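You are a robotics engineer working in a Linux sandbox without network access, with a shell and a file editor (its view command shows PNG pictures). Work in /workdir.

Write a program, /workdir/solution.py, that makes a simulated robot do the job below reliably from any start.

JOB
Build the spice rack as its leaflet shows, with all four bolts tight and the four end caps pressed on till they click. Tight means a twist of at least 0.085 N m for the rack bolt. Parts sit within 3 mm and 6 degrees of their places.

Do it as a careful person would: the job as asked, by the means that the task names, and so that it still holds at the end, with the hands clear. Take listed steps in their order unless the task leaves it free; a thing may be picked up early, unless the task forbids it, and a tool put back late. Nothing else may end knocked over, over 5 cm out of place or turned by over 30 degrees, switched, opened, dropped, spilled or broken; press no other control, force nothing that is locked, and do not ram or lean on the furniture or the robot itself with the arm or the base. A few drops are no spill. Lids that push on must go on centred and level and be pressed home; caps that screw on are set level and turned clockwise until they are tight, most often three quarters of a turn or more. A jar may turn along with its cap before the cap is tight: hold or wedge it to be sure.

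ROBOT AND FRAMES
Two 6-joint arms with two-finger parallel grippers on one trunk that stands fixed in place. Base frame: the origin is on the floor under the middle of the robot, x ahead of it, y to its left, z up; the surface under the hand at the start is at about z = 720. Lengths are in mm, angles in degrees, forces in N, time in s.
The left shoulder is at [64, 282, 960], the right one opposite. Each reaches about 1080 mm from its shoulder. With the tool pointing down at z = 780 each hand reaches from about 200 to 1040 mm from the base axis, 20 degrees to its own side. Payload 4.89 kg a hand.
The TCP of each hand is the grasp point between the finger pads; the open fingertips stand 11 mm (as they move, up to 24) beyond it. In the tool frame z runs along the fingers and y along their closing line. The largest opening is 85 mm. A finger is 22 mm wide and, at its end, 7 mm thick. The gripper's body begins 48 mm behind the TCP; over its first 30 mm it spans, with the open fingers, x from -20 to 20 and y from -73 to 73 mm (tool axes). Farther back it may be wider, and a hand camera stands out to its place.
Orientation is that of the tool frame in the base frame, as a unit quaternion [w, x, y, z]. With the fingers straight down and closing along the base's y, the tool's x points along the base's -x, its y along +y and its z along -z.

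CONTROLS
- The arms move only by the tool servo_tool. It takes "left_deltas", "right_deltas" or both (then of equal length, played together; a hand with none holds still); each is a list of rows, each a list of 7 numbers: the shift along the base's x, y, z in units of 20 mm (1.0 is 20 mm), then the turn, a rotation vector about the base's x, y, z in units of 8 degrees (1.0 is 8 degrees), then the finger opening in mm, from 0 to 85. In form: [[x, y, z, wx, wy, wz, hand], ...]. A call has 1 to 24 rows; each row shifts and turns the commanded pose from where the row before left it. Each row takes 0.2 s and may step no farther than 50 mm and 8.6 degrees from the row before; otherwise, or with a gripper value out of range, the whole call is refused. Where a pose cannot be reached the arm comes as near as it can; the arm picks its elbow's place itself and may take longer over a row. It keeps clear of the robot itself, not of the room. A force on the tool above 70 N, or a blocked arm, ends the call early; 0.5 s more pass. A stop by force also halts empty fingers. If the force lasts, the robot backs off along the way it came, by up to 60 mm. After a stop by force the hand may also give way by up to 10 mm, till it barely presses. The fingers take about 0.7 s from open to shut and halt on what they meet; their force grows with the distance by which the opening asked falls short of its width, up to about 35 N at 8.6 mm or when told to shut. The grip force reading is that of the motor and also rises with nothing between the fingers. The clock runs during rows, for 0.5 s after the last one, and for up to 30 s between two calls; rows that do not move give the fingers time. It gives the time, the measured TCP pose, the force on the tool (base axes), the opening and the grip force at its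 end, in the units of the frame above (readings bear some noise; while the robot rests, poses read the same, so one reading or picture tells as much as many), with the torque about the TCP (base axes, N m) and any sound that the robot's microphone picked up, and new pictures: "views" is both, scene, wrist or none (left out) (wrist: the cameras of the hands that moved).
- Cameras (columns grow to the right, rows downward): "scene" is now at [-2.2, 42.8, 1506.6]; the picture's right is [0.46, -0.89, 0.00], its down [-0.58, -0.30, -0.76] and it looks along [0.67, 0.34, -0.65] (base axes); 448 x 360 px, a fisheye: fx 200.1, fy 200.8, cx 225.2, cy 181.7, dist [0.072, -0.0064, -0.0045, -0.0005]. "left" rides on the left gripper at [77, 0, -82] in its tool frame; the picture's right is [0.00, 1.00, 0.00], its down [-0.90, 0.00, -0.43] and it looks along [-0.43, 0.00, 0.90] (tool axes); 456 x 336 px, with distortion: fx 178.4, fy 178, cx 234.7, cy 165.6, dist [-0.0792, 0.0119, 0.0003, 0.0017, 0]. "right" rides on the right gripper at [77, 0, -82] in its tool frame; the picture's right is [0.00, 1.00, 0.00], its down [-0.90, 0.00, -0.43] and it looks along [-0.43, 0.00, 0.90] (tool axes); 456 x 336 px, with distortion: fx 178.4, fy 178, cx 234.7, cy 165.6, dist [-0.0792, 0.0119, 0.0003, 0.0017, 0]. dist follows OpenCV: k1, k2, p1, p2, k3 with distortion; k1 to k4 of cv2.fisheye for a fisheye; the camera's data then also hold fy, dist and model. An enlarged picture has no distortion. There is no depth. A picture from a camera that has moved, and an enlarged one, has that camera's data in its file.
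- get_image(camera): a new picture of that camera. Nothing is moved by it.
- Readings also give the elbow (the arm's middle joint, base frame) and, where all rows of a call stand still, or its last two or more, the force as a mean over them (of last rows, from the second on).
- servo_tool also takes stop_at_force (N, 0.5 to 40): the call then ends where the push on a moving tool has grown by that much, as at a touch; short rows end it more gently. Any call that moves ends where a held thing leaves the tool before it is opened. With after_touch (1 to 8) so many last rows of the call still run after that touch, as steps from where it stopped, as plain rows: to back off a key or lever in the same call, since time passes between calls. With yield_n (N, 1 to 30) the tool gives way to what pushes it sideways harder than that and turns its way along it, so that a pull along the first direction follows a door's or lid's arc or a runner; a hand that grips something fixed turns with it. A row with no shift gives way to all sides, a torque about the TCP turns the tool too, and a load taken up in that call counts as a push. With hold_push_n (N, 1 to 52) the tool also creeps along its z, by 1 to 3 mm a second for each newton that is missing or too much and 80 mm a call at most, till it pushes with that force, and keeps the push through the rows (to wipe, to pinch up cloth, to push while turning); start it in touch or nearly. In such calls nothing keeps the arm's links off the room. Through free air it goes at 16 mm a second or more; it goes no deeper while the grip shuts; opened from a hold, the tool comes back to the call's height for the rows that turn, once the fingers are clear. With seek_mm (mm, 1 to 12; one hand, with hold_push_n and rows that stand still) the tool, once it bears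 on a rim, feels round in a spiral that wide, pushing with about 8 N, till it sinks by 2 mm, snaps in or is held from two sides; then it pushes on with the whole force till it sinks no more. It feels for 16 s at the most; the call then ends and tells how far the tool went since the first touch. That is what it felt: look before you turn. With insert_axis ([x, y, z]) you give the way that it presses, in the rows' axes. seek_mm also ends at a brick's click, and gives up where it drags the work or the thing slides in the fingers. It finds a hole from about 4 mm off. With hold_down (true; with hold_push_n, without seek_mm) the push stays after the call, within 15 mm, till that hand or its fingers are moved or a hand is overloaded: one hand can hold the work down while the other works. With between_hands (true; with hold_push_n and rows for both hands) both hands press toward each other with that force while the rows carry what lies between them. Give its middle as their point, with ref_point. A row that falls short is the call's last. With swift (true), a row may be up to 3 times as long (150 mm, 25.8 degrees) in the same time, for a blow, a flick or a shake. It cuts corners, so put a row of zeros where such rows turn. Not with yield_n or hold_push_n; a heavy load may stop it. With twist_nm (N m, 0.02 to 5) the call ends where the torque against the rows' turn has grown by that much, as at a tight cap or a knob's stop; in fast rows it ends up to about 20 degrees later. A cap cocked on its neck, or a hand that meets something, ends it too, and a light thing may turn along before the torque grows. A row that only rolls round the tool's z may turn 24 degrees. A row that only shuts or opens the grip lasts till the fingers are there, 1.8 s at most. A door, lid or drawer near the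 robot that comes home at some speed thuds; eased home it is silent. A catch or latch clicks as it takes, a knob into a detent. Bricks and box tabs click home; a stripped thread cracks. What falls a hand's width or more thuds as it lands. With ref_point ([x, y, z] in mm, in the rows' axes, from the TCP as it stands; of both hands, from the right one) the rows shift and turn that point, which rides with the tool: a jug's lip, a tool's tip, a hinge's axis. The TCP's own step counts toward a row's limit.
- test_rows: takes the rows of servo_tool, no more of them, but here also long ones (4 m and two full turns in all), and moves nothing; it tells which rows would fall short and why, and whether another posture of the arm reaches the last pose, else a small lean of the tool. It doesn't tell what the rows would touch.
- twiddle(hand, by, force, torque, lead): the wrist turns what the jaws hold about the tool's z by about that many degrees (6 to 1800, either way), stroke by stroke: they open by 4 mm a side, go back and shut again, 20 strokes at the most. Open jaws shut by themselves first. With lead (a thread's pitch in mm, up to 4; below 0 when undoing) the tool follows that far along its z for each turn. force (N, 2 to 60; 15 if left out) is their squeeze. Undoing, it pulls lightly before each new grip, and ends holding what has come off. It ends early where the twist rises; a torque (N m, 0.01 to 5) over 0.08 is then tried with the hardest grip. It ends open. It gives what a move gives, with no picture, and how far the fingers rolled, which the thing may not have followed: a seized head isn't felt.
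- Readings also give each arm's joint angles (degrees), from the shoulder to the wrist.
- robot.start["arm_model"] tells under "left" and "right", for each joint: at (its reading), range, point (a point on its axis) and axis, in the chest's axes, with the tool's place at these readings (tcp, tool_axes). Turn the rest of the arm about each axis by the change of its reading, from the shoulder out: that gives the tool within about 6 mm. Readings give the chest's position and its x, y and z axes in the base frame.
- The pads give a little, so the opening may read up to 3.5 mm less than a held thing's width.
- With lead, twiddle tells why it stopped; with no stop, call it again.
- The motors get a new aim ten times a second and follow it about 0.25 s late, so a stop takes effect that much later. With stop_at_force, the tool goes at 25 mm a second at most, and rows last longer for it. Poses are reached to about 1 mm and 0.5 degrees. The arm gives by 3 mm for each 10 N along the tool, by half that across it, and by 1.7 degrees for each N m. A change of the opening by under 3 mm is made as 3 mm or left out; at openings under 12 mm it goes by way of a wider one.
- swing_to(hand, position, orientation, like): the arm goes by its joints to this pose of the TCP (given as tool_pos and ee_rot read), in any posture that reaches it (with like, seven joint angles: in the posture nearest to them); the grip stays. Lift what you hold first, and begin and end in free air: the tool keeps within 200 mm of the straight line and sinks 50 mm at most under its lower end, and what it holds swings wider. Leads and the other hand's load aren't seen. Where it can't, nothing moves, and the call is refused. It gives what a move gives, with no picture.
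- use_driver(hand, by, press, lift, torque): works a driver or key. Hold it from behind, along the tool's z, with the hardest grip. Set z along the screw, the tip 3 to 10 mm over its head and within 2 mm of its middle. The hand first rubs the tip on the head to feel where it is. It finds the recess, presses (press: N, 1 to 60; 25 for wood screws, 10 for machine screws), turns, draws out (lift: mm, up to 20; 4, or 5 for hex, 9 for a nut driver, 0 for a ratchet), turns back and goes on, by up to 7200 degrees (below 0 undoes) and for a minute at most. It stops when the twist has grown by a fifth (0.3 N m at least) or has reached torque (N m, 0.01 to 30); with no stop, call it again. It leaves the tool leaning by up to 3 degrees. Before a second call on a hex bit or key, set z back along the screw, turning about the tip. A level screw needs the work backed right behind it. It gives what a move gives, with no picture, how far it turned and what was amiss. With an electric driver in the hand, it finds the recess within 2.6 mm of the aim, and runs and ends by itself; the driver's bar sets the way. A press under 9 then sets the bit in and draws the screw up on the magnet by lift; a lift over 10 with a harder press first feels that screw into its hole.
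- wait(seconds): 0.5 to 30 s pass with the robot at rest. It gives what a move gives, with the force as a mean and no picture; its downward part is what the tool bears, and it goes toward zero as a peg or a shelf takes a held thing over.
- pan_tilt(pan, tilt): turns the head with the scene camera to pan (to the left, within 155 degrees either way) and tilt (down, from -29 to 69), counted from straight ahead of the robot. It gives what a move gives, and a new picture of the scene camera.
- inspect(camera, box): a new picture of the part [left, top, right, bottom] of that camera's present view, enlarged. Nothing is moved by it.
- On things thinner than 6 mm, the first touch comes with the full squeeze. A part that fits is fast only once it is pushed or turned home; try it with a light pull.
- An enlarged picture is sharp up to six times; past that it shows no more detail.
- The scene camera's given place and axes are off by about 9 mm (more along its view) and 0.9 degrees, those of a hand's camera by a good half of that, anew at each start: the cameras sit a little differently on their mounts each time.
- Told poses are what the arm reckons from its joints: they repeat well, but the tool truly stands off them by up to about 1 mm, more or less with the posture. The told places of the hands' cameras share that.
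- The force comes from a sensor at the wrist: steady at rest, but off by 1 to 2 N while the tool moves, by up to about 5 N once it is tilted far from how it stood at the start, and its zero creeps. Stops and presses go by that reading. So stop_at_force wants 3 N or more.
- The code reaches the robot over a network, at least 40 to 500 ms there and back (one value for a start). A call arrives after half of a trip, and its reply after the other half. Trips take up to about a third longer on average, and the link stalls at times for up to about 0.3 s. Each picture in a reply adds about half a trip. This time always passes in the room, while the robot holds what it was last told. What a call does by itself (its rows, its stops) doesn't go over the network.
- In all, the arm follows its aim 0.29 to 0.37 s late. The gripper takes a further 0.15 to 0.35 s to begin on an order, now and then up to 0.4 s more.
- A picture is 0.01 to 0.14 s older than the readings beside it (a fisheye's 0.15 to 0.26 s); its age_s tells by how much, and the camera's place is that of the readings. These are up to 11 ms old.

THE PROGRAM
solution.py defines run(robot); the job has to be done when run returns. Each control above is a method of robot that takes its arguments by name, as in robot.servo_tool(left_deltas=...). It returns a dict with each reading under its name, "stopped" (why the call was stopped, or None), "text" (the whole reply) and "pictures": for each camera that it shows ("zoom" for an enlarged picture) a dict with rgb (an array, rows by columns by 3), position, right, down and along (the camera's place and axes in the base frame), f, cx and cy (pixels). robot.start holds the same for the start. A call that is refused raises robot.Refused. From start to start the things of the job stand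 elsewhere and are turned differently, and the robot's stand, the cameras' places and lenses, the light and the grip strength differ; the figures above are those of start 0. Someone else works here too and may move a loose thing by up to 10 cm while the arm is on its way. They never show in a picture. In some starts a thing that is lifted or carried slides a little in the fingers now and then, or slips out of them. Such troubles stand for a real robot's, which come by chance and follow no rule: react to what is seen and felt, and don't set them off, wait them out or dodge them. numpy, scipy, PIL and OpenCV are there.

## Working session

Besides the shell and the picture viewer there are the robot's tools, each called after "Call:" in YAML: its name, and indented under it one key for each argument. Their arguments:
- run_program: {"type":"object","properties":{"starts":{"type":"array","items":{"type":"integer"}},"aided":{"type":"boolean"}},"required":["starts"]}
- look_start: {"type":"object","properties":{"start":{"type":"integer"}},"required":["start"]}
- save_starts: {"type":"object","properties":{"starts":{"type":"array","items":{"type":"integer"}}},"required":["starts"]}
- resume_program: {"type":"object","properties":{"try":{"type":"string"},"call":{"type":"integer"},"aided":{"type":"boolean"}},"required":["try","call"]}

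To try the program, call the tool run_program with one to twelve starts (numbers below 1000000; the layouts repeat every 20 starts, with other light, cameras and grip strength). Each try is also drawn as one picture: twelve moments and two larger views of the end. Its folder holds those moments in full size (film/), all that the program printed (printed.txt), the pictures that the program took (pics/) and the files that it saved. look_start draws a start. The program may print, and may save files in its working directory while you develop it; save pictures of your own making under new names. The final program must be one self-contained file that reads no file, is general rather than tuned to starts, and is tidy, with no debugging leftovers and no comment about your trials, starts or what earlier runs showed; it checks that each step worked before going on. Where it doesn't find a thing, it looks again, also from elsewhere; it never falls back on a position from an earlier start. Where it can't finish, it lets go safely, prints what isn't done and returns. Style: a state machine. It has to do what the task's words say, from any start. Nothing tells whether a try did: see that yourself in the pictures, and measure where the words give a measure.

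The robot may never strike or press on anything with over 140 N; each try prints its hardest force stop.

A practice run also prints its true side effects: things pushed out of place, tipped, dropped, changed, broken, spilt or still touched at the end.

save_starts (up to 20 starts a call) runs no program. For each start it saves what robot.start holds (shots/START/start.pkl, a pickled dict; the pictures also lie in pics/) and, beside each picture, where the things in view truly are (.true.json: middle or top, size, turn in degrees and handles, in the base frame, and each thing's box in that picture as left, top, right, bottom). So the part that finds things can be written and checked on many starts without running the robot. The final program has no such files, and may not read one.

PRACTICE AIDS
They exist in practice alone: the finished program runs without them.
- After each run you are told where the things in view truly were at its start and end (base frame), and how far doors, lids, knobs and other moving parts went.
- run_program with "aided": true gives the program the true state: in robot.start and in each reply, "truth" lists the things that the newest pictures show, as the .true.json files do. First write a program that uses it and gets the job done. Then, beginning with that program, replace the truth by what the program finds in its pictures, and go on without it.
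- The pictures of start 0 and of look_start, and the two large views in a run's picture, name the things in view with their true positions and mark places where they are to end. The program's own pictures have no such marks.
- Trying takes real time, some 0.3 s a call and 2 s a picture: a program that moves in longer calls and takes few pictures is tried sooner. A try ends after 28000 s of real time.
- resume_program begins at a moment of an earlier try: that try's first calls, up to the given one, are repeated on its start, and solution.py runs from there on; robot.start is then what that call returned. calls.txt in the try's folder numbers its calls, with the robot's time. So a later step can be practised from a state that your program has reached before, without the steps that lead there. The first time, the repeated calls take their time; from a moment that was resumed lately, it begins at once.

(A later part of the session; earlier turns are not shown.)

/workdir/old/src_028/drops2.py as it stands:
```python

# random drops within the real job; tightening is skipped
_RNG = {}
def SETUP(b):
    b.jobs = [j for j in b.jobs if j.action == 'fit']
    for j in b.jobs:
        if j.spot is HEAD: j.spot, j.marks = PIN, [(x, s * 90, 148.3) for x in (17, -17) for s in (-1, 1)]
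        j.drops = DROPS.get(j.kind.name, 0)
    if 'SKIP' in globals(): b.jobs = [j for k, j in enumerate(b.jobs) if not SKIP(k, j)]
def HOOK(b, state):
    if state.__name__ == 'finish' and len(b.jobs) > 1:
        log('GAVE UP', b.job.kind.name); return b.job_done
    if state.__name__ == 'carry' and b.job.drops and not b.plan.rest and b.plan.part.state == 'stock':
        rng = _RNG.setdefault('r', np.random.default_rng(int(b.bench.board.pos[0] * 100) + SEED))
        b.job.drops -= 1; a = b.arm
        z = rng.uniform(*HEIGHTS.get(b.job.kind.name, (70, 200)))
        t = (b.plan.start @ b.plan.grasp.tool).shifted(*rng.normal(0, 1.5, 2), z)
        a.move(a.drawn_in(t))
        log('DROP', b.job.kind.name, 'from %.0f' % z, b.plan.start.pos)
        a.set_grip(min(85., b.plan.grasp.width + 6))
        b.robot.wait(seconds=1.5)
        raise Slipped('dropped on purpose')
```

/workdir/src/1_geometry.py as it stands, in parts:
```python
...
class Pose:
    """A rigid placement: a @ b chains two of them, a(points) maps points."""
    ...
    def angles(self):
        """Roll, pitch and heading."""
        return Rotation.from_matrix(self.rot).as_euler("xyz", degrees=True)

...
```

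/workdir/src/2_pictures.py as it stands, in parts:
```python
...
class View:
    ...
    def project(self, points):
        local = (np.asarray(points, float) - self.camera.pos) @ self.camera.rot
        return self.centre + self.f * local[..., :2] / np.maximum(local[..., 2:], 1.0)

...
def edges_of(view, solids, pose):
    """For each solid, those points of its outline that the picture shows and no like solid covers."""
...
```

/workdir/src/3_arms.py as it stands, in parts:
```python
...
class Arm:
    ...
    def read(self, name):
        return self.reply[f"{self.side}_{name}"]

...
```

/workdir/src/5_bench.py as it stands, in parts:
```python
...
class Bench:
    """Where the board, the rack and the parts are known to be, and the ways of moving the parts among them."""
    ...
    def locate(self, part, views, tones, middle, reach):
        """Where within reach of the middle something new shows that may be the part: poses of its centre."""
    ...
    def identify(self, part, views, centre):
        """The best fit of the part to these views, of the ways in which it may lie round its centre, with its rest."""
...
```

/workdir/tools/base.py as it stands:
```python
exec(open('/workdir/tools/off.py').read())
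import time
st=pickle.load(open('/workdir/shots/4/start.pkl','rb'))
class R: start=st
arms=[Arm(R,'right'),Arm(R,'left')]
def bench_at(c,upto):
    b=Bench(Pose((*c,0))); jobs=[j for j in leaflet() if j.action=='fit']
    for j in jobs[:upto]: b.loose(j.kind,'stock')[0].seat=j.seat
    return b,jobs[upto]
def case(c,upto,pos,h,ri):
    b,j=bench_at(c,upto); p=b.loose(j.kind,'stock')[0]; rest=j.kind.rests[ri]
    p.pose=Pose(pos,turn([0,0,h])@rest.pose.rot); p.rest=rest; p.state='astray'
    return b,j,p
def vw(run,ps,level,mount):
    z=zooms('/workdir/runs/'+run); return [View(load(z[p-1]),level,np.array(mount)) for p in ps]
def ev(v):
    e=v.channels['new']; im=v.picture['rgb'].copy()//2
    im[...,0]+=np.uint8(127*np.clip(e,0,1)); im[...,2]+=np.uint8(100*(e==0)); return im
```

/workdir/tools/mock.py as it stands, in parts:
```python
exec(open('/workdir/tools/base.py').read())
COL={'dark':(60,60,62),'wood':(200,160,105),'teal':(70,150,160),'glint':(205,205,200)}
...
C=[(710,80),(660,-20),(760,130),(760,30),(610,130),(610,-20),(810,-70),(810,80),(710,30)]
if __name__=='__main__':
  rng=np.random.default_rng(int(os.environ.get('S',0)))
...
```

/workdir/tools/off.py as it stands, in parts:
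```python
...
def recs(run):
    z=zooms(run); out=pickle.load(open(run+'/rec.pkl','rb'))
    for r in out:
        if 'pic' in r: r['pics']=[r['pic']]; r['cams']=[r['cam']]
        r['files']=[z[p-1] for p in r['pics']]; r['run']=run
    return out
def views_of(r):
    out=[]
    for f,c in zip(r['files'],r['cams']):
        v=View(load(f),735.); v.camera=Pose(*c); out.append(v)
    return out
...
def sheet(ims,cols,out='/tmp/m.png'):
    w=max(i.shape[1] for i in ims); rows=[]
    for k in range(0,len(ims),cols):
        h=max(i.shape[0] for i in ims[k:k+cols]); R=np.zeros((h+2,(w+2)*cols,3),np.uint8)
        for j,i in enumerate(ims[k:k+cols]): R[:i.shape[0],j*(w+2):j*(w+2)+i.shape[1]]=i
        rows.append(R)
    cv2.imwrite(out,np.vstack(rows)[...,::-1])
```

Call:
run_program:
  starts: [2,7,9,12]
  aided: true

```text
start 2: the program crashed; ended at 1668 s after 692 calls; force stops 0; side effects: none; picture: runs/032_start2/film.png
truly, at the start (base frame, mm): bamboo slat middle [595.0, 425.0, 748.0], turned -90.0 degrees; bamboo slat middle [631.0, 425.0, 748.0], turned -90.0 degrees; bamboo slat middle [667.0, 425.0, 748.0], turned -90.0 degrees; bamboo slat middle [703.0, 425.0, 748.0], turned -90.0 degrees; bamboo slat middle [739.0, 425.0, 748.0], turned -90.0 degrees; side frame middle [832.0, 480.0, 815.0], turned -90.0 degrees; guard rod middle [740.0, -70.0, 754.0], turned 0.0 degrees; side frame middle [832.0, 390.0, 815.0], turned -90.0 degrees; guard rod middle [740.0, -110.0, 754.0], turned 0.0 degrees; upper shelf middle [620.0, 130.0, 755.0], turned -90.0 degrees; end cap middle [605.0, -172.0, 748.0], turned -90.0 degrees; end cap middle [653.0, -172.0, 748.0], turned -90.0 degrees; end cap middle [701.0, -172.0, 748.0], turned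 -90.0 degrees; end cap middle [749.0, -172.0, 748.0], turned -90.0 degrees; red hex key middle [830.0, -205.0, 787.0], turned 0.0 degrees; spice rack board middle [740.0, 130.0, 747.0], turned -90.0 degrees
truly, at the end (base frame, mm): bamboo slat middle [794.0, 130.0, 755.0], turned -90.0 degrees; bamboo slat middle [760.0, 131.0, 755.0], turned -90.0 degrees; bamboo slat middle [726.0, 130.0, 755.0], turned -90.0 degrees; bamboo slat middle [703.0, 425.0, 748.0], turned -90.0 degrees; bamboo slat middle [739.0, 425.0, 748.0], turned -90.0 degrees; side frame middle [760.0, 265.0, 823.0], turned -90.0 degrees; guard rod middle [740.0, -70.0, 754.0], turned 0.0 degrees; side frame middle [760.0, -5.0, 823.0], turned -90.0 degrees; guard rod middle [740.0, -110.0, 754.0], turned 0.0 degrees; upper shelf middle [619.0, 130.0, 755.0], turned -90.0 degrees; end cap middle [653.0, -172.0, 748.0], turned -90.0 degrees; end cap middle [701.0, -172.0, 748.0], turned -90.0 degrees; end cap middle [749.0, -172.0, 748.0], turned -90.0 degrees; red hex key middle [830.0, -205.0, 787.0], turned 0.0 degrees; spice rack base middle [760.0, 130.0, 750.0], turned -90.0 degrees; spice rack board middle [740.0, 130.0, 747.0], turned -90.0 degrees
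truly, parts that move: light switch rocker turns from -7 (shut) to 7 (open) degrees: 7 at the start, 7 to 7 on the way, 7 at the end
trouble: dropped on purpose
trouble: dropped on purpose
trouble: dropped on purpose
trouble: the upper shelf is not found
Traceback (most recent call last):
  File "solution.py", line 1934, in run
    state = (HOOK(b, state) if 'HOOK' in globals() else None) or state
             ~~~~^^^^^^^^^^
  File "solution.py", line 1965, in HOOK
    if b.job.kind.large: return None
       ^^^^^^^^^^^^^^^^
AttributeError: 'Kind' object has no attribute 'large'

start 7: the program crashed; ended at 1393 s after 553 calls; force stops 0; side effects: none; picture: runs/032_start7/film.png
truly, at the start (base frame, mm): bamboo slat middle [445.0, 275.0, 748.0], turned -90.0 degrees; bamboo slat middle [481.0, 275.0, 748.0], turned -90.0 degrees; bamboo slat middle [517.0, 275.0, 748.0], turned -90.0 degrees; bamboo slat middle [553.0, 275.0, 748.0], turned -90.0 degrees; bamboo slat middle [589.0, 275.0, 748.0], turned -90.0 degrees; side frame middle [682.0, 330.0, 815.0], turned -90.0 degrees; guard rod middle [590.0, -220.0, 754.0], turned 0.0 degrees; side frame middle [682.0, 240.0, 815.0], turned -90.0 degrees; guard rod middle [590.0, -260.0, 754.0], turned 0.0 degrees; upper shelf middle [470.0, -20.0, 755.0], turned -90.0 degrees; rack bolt middle [450.0, -385.0, 749.0], turned -90.0 degrees; end cap middle [455.0, -322.0, 748.0], turned -90.0 degrees; rack bolt middle [485.0, -385.0, 749.0], turned -90.0 degrees; end cap middle [503.0, -322.0, 748.0], turned -90.0 degrees; rack bolt middle [520.0, -385.0, 749.0], turned -90.0 degrees; end cap middle [551.0, -322.0, 748.0], turned -90.0 degrees
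truly, at the end (base frame, mm): bamboo slat middle [644.0, -20.0, 755.0], turned -90.0 degrees; bamboo slat middle [610.0, -20.0, 755.0], turned -90.0 degrees; bamboo slat middle [576.0, -20.0, 755.0], turned -90.0 degrees; bamboo slat middle [553.0, 275.0, 748.0], turned -90.0 degrees; bamboo slat middle [589.0, 275.0, 748.0], turned -90.0 degrees; side frame middle [671.0, 354.0, 755.0], turned 90.0 degrees; guard rod middle [590.0, -220.0, 754.0], turned 0.0 degrees; side frame middle [610.0, -155.0, 823.0], turned -90.0 degrees; guard rod middle [590.0, -260.0, 754.0], turned 0.0 degrees; upper shelf middle [470.0, -20.0, 755.0], turned -90.0 degrees; rack bolt middle [450.0, -385.0, 749.0], turned -90.0 degrees; end cap middle [455.0, -322.0, 748.0], turned -90.0 degrees; rack bolt middle [485.0, -385.0, 749.0], turned -90.0 degrees; end cap middle [503.0, -322.0, 748.0], turned -90.0 degrees; rack bolt middle [520.0, -385.0, 749.0], turned -90.0 degrees; end cap middle [551.0, -322.0, 748.0], turned -90.0 degrees
trouble: dropped on purpose
trouble: the side frame is not found
Traceback (most recent call last):
  File "solution.py", line 1934, in run
    state = (HOOK(b, state) if 'HOOK' in globals() else None) or state
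             ~~~~^^^^^^^^^^
  File "solution.py", line 1965, in HOOK
    if b.job.kind.large: return None
       ^^^^^^^^^^^^^^^^
AttributeError: 'Kind' object has no attribute 'large'

start 9: the program crashed; ended at 1760 s after 824 calls; force stops 0; side effects: none; picture: runs/032_start9/film.png
truly, at the start (base frame, mm): bamboo slat middle [645.0, 225.0, 748.0], turned -90.0 degrees; bamboo slat middle [681.0, 225.0, 748.0], turned -90.0 degrees; bamboo slat middle [717.0, 225.0, 748.0], turned -90.0 degrees; bamboo slat middle [753.0, 225.0, 748.0], turned -90.0 degrees; bamboo slat middle [789.0, 225.0, 748.0], turned -90.0 degrees; side frame middle [882.0, 280.0, 815.0], turned -90.0 degrees; guard rod middle [790.0, -270.0, 754.0], turned 0.0 degrees; side frame middle [882.0, 190.0, 815.0], turned -90.0 degrees; guard rod middle [790.0, -310.0, 754.0], turned 0.0 degrees; upper shelf middle [670.0, -70.0, 755.0], turned -90.0 degrees; rack bolt middle [650.0, -435.0, 749.0], turned -90.0 degrees; end cap middle [655.0, -372.0, 748.0], turned -90.0 degrees; rack bolt middle [685.0, -435.0, 749.0], turned -90.0 degrees; end cap middle [703.0, -372.0, 748.0], turned -90.0 degrees; rack bolt middle [720.0, -435.0, 749.0], turned -90.0 degrees; end cap middle [751.0, -372.0, 748.0], turned -90.0 degrees
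truly, at the end (base frame, mm): bamboo slat middle [843.0, -69.0, 755.0], turned -90.0 degrees; bamboo slat middle [810.0, -70.0, 755.0], turned 90.0 degrees; bamboo slat middle [776.0, -70.0, 755.0], turned -90.0 degrees; bamboo slat middle [746.0, 226.0, 748.0], turned -98.0 degrees; bamboo slat middle [772.0, 226.0, 748.0], turned -94.0 degrees; side frame middle [810.0, -205.0, 823.0], turned -90.0 degrees; guard rod middle [790.0, -270.0, 754.0], turned 0.0 degrees; side frame middle [810.0, 65.0, 823.0], turned -90.0 degrees; guard rod middle [790.0, -310.0, 754.0], turned 0.0 degrees; upper shelf middle [672.0, -69.0, 755.0], turned -91.0 degrees; end cap middle [799.0, -372.0, 748.0], turned -90.0 degrees
trouble: the part left the fingers
trouble: dropped on purpose
trouble: dropped on purpose
trouble: the part left the fingers
trouble: dropped on purpose
trouble: the upper shelf is not found
Traceback (most recent call last):
  File "solution.py", line 1934, in run
    state = (HOOK(b, state) if 'HOOK' in globals() else None) or state
             ~~~~^^^^^^^^^^
  File "solution.py", line 1965, in HOOK
    if b.job.kind.large: return None
       ^^^^^^^^^^^^^^^^
AttributeError: 'Kind' object has no attribute 'large'

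start 12: the program crashed; ended at 1733 s after 723 calls; force stops 0; side effects: none; picture: runs/032_start12/film.png
truly, at the start (base frame, mm): bamboo slat middle [545.0, 325.0, 748.0], turned -90.0 degrees; bamboo slat middle [581.0, 325.0, 748.0], turned -90.0 degrees; bamboo slat middle [617.0, 325.0, 748.0], turned -90.0 degrees; bamboo slat middle [653.0, 325.0, 748.0], turned -90.0 degrees; bamboo slat middle [689.0, 325.0, 748.0], turned -90.0 degrees; side frame middle [782.0, 380.0, 815.0], turned -90.0 degrees; guard rod middle [690.0, -170.0, 754.0], turned 0.0 degrees; side frame middle [782.0, 290.0, 815.0], turned -90.0 degrees; guard rod middle [690.0, -210.0, 754.0], turned 0.0 degrees; upper shelf middle [570.0, 30.0, 755.0], turned -90.0 degrees; end cap middle [555.0, -272.0, 748.0], turned -90.0 degrees; end cap middle [603.0, -272.0, 748.0], turned -90.0 degrees; end cap middle [651.0, -272.0, 748.0], turned -90.0 degrees; end cap middle [699.0, -272.0, 748.0], turned -90.0 degrees; red hex key middle [780.0, -305.0, 787.0], turned 0.0 degrees; spice rack base middle [710.0, 30.0, 750.0], turned -90.0 degrees
truly, at the end (base frame, mm): bamboo slat middle [744.0, 30.0, 755.0], turned -90.0 degrees; bamboo slat middle [711.0, 30.0, 755.0], turned -90.0 degrees; bamboo slat middle [676.0, 30.0, 755.0], turned -90.0 degrees; bamboo slat middle [653.0, 325.0, 748.0], turned -90.0 degrees; bamboo slat middle [689.0, 325.0, 748.0], turned -90.0 degrees; side frame middle [710.0, -105.0, 823.0], turned -90.0 degrees; guard rod middle [690.0, -170.0, 754.0], turned 0.0 degrees; side frame middle [710.0, 165.0, 823.0], turned -90.0 degrees; guard rod middle [690.0, -210.0, 754.0], turned 0.0 degrees; upper shelf middle [569.0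, 29.0, 755.0], turned -89.0 degrees; end cap middle [699.0, -272.0, 748.0], turned -90.0 degrees; red hex key middle [780.0, -305.0, 787.0], turned 0.0 degrees; spice rack leaflet middle [1024.0, 7.0, 853.0], turned -95.0 degrees; spice rack base middle [710.0, 30.0, 750.0], turned -90.0 degrees; spice rack board middle [690.0, 30.0, 747.0], turned -90.0 degrees
truly, parts that move: light switch rocker turns from -7 (shut) to 7 (open) degrees: 7 at the start, 7 to 7 on the way, 7 at the end
trouble: the part left the fingers
trouble: dropped on purpose
trouble: the part left the fingers
trouble: dropped on purpose
trouble: the upper shelf is not found
Traceback (most recent call last):
  File "solution.py", line 1934, in run
    state = (HOOK(b, state) if 'HOOK' in globals() else None) or state
             ~~~~^^^^^^^^^^
  File "solution.py", line 1965, in HOOK
    if b.job.kind.large: return None
       ^^^^^^^^^^^^^^^^
AttributeError: 'Kind' object has no attribute 'large'
```

```bash
cd /workdir; sed -i 's/if b.job.kind.large: return None/if b.job.kind in (FRAME, SHELF): return None/' src/drops2.py; for r in 2 7 9 12; do echo == $r; grep -E "DROP|TROUBLE|locate|identify|examine|JOB fit side.*attempt [2-9]|plan.*rest|no plan|drag" runs/032_start$r/log.txt | cut -c1-150 | head -26; done
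```

```text
== 2
 215 #102 DROP side frame row 1 of 20 [832.   390.14 261.24]
 218 #103 TROUBLE in carry dropped on purpose
 219 #104 JOB fit side frame [   0. -135.  130.] attempt 3
 232 #114     locate p33 4 views at [832. 390.  30.] -> [831. 390.  83.] cpu 13
 248 #120     locate p36 3 views at [831. 390.  83.] -> [830. 389.  85.] cpu 20
 248 #120     identify 3 views [831.8 390.2 122.3] [-0. -0.  0.] rest 1 1.83/0.88 T-d [ 0.2 -0.  -0.3] yaw -90.0 tilt 0
 248 #120   examine p36 True [831.8 390.2 122.1] [-0. -0.  0.] rest 1 T-d [ 0.2 -0.  -0.1] yaw -90.0 tilt 0 cpu 20
 248 #120 JOB fit side frame [   0. -135.  130.] attempt 4
 323 #153 DROP side frame row 4 of 15 [819.83 444.29 333.45]
 325 #154 TROUBLE in carry dropped on purpose
 326 #155 JOB fit side frame [  0. 135. 130.] attempt 3
 337 #163     locate p47 4 views at [832. 480.  30.] -> [834. 482.  82.] cpu 28
 356 #171     locate p51 4 views at [834. 482.  82.] -> [833. 480.  82.] cpu 35
 356 #171     identify 4 views [832.4 479.9 121.8] [   0.    0. -180.] rest 1 1.93/0.89 T-d [-0.4  0.2  0.2] yaw -90.0 tilt 0
 356 #171   examine p51 True [832.4 479.9 122. ] [   0.    0. -180.] rest 1 T-d [-0.4  0.2 -0. ] yaw -90.0 tilt 0 cpu 35
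 356 #171 JOB fit side frame [  0. 135. 130.] attempt 4
 486 #229 DROP upper shelf row 0 of 10 [620.81 131.29 123.31]
 488 #230 TROUBLE in carry dropped on purpose
 504 #240     locate p70 4 views at [620. 130.  30.] -> [620. 132.  16.] cpu 42
 522 #248     locate p74 4 views at [620. 132.  16.] -> cpu 48
 522 #248   examine p74 False [620. 132.  16.] cpu 48
 540 #256     locate p78 4 views at [600. 195.  30.] -> [620. 130.  12.] cpu 52
 557 #264     locate p82 4 views at [620. 130.  12.] -> cpu 56
 557 #264   examine p82 False [620. 130.  12.] cpu 56
 574 #272     locate p86 4 views at [600.  65.  30.] -> [621. 131.  13.] cpu 61
 593 #280     locate p90 4 views at [621. 131.  13.] -> cpu 65
== 7
 204 #101 DROP side frame row 5 of 22 [671.01 255.14 333.36]
 206 #102 TROUBLE in carry dropped on purpose
 208 #103 JOB fit side frame [   0. -135.  130.] attempt 3
 220 #113     locate p33 4 views at [682. 330.  30.] -> [673. 357.  10.] cpu 14
 243 #121     locate p37 4 views at [673. 357.  10.] -> cpu 24
 243 #121   examine p37 False [673. 357.  10.] cpu 24
 265 #129     locate p41 4 views at [659. 181.  30.] -> [662. 289.  61.] cpu 33
 287 #137     locate p45 4 views at [662. 289.  61.] -> cpu 42
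 287 #137   examine p45 False [662. 289.  61.] cpu 42
 311 #145     locate p49 4 views at [710. 175.  30.] -> [660. 291.  61.] cpu 51
 332 #152     locate p52 3 views at [660. 291.  61.] -> cpu 59
 332 #152   examine p52 False [660. 291.  61.] cpu 59
 352 #160     locate p56 4 views at [580. 175.  30.] -> [668. 295.  64.] cpu 68
 373 #168     locate p60 4 views at [668. 295.  64.] -> cpu 77
 373 #168   examine p60 False [668. 295.  64.] cpu 77
 394 #176     locate p64 4 views at [580. 305.  30.] -> [669. 353.  23.] cpu 83
 414 #184     locate p68 4 views at [669. 353.  23.] -> cpu 92
 414 #184   examine p68 False [669. 353.  23.] cpu 92
 435 #192     locate p72 4 views at [710. 435.  30.] -> [677. 357.   5.] cpu 100
 458 #201     locate p76 4 views at [677. 357.   5.] -> cpu 110
 458 #201   examine p76 False [677. 357.   5.] cpu 110
 480 #209     locate p80 4 views at [710.  45.  30.] -> cpu 119
 500 #217     locate p84 4 views at [580. 435.  30.] -> [670. 354.  14.] cpu 125
 520 #225     locate p88 4 views at [670. 354.  14.] -> cpu 134
 520 #225   examine p88 False [670. 354.  14.] cpu 134
 520 #225 TROUBLE in find_missing the side frame is not found
== 9
 180 #94 TROUBLE in carry the part left the fingers
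 197 #108     locate p29 4 views at [717. 226.  30.] -> [719. 226.  16.] cpu 8
 211 #116     locate p33 4 views at [719. 226.  16.] -> [719. 226.  13.] cpu 11
 211 #116     identify 4 views [718.8 225.5  19.6] [-0. -0. 87.] rest 0 2.02/1.00 T-d [ 0.2 -0.5  0.4] yaw -93.0 tilt 0
 211 #116   examine p33 True [718.8 225.5  19.6] [ 0. -0. 87.] rest 0 T-d [ 0.2 -0.5  0.4] yaw -93.0 tilt 0 cpu 13
 286 #155 DROP side frame row 2 of 21 [876.13 280.56 299.43]
 288 #156 TROUBLE in carry dropped on purpose
 289 #157 JOB fit side frame [   0. -135.  130.] attempt 3
 300 #167     locate p45 4 views at [882. 281.  30.] -> [881. 282.  80.] cpu 20
 319 #175     locate p49 4 views at [881. 282.  80.] -> [882. 281.  83.] cpu 26
 319 #175     identify 4 views [881.1 281.2 121.8] [   1.    0. -180.] rest 1 1.46/0.87 T-d [-0.3 -0.7  0.2] yaw -90.0 tilt 0
 319 #175   examine p49 True [881.1 281.2 122.3] [   1.    0. -180.] rest 1 T-d [-0.3 -0.7 -0.3] yaw -90.0 tilt 0 cpu 27
 319 #175 JOB fit side frame [   0. -135.  130.] attempt 4
 388 #210 DROP side frame row 2 of 13 [873.57 193.41 297.23]
 390 #211 TROUBLE in carry dropped on purpose
 392 #212 JOB fit side frame [  0. 135. 130.] attempt 3
 400 #220     locate p60 4 views at [882. 191.  30.] -> cpu 36
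 419 #228     locate p64 4 views at [909. 126.  30.] -> cpu 45
 437 #236     locate p68 4 views at [909. 256.  30.] -> cpu 54
 456 #244     locate p72 4 views at [779. 126.  30.] -> [690. 246.  24.] cpu 62
 475 #252     locate p76 4 views at [690. 246.  24.] -> [688. 249.  17.] cpu 70
 475 #252     identify 4 views [647.3 252.   14.8] [ 99.  -0. -94.] rest 2 1.10/0.76 T-d [ 0.3 -0.9  0.7] yaw 172.0 tilt 99
 475 #252   examine p76 True [647.3 252.   14.8] [ 99.  -0. -94.] rest 2 T-d [ 0.3 -0.9  0.7] yaw 172.0 tilt 99 cpu 71
 475 #252 JOB fit side frame [  0. 135. 130.] attempt 4
 475 #252   plan left o32 c0 y-4 t39 s491 y-135 t60 s40 rest 1 [899.43 111.25 122.  ] h135.10 cpu 72
 523 #269 JOB fit side frame [  0. 135. 130.] attempt 5
== 12
 130 #61 TROUBLE in pick the part left the fingers
 152 #75     locate p24 4 views at [581. 325.  30.] -> [582. 324.  11.] cpu 8
 168 #83     locate p28 4 views at [582. 324.  11.] -> [582. 324.  13.] cpu 11
 168 #83     identify 4 views [581.2 324.6  19.4] [-2. -0. 90.] rest 0 2.14/1.00 T-d [-0.3  0.4  0.6] yaw -90.0 tilt 0
 168 #83   examine p28 True [581.3 324.6  19.4] [ 0. -0. 90.] rest 0 T-d [-0.3  0.4  0.6] yaw -90.0 tilt 0 cpu 12
 292 #136 DROP side frame row 1 of 22 [781.93 379.78 261.4 ]
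 294 #137 TROUBLE in carry dropped on purpose
 295 #138 JOB fit side frame [   0. -135.  130.] attempt 3
 308 #148     locate p45 4 views at [782. 380.  30.] -> [783. 381.  82.] cpu 21
 331 #156     locate p49 4 views at [783. 381.  82.] -> [782. 381.  82.] cpu 27
 331 #156     identify 4 views [781.8 380.2 121.5] [  -0.    0. -180.] rest 1 1.72/0.90 T-d [ 0.2 -0.2  0.5] yaw -90.0 tilt 0
 331 #156   examine p49 True [781.8 380.2 122. ] [  -0.    0. -180.] rest 1 T-d [ 0.2 -0.2 -0. ] yaw -90.0 tilt 0 cpu 28
 331 #156 JOB fit side frame [   0. -135.  130.] attempt 4
 405 #189 TROUBLE in pick the part left the fingers
 408 #191 JOB fit side frame [  0. 135. 130.] attempt 3
 418 #199     locate p60 4 views at [782. 290.  30.] -> [782. 289.  81.] cpu 37
 435 #205     locate p63 3 views at [782. 289.  81.] -> [783. 290.  82.] cpu 42
 435 #205     identify 3 views [782.2 289.9 121.2] [  -0.   -0. -180.] rest 1 1.69/0.90 T-d [-0.2  0.   0.8] yaw -90.0 tilt 0
 435 #205   examine p63 True [782.2 289.9 122. ] [  -0.   -0. -180.] rest 1 T-d [-0.2  0.  -0. ] yaw -90.0 tilt 0 cpu 42
 435 #205 JOB fit side frame [  0. 135. 130.] attempt 4
 547 #259 DROP upper shelf row 1 of 10 [569.49  30.18 158.21]
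 550 #260 TROUBLE in carry dropped on purpose
 564 #270     locate p82 4 views at [569.  30.  30.] -> [569.  29.  16.] cpu 49
 582 #278     locate p86 4 views at [569.  29.  16.] -> cpu 55
 582 #278   examine p86 False [569.  29.  16.] cpu 55
 602 #286     locate p90 4 views at [550.  95.  30.] -> [569.  30.  13.] cpu 59
```

```bash
cd /workdir && cat > tools/loc.py <<'E'
"""loc.py RUN:pic ... : replay locate (+identify with I=1), sheet of evidence"""
exec(open('/workdir/tools/base.py').read())
def replay(run,p):
    r=next(r for r in recs(glob.glob('/workdir/runs/'+run)[0]) if r.get('locate') and r['pics'][-1]==p)
    b=Bench(Pose(*r['board'])); b.rack=Pose(*r['rack'])
    for q,(pose,home,seat,state) in zip(b.parts,r['parts']): q.pose,q.home,q.seat,q.state=Pose(*pose),Pose(*home),seat and Pose(*seat),state
    V=views_of(r)
    for v,f in zip(V,r['fingers']): v.fingers=f
    return r,b,b.parts[r['part']],V
if __name__=='__main__':
    ims=[]; S=float(os.environ.get('S',.7))
    for a in sys.argv[1:]:
        run,ps=a.split(':')
        for p in map(int,ps.split(',')):
            r,b,part,V=replay(run,p); t=time.time(); k=part.kind
            f=b.locate(part,V,r['tones'],r['middle'],r['reach']); out='%s p%d %s -> %s'%(run,p,k.name,[(q.pos.round().tolist(),q.angles.round().tolist()) for q in f]); fit=None
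            if f and os.environ.get('I'):
                fit,rest=b.identify(part,V,f[0]); mid={'slat':-7,'side frame':-42,'upper shelf':3.3,'bolt':-8.5,'guard rod':0,'end cap':-9.3}[k.name]; c=fit.pose((0,0,mid))+(0,0,735)
                T=min(r['truths'],key=lambda t:np.linalg.norm(t['centre']-c),default=None)
                out+='\n     %s %s rest %s %.2f/%.2f'%(fit.pose.pos.round(1),fit.pose.angles.round(),rest and k.rests.index(rest),fit.score,fit.share)+(' T-d %s tilt %s'%((T['centre']-c).round(1),T['tilt']) if T else '')
            print(out,'%.0fs'%(time.time()-t),flush=True)
            for v in V:
                im=ev(v) if not os.environ.get('RAW') else (255*(v.picture['rgb']/255.)**.7).astype(np.uint8)
                if fit and rest:
                    for _,_,px,_ in edges_of(v,rest.outline,fit.pose):
                        for u in px: cv2.circle(im,(int(u[0]),int(u[1])),1,(0,255,0),-1)
                elif f and not k.small:
                    for u in v.project(f[0](k.core-k.centre)): cv2.circle(im,(int(u[0]),int(u[1])),1,(0,255,0),-1)
                for q in f if k.small else (): cv2.circle(im,tuple(int(u) for u in v.project(q.pos)),int(12*v.scale),(255,255,0),1)
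                ims.append(cv2.resize(im,None,fx=S,fy=S,interpolation=cv2.INTER_AREA))
            cv2.putText(ims[-len(V)],'%s p%d'%(run[-2:],p),(2,12),0,.42,(255,255,0)); ims+=[ims[-1]*0]*(4-len(V))
    sheet(ims,4)
E
python3 tools/loc.py 032_start2:70,74 032_start7:33,37 032_start9:60
```

```text
032_start2 p70 upper shelf -> [([620.0, 132.0, 16.0], [-0.0, 1.0, 90.0])] 5s
032_start2 p74 upper shelf -> [] 6s
032_start7 p33 side frame -> [([673.0, 357.0, 10.0], [92.0, 2.0, -179.0])] 9s
032_start7 p37 side frame -> [] 10s
032_start9 p60 side frame -> [] 9s
```

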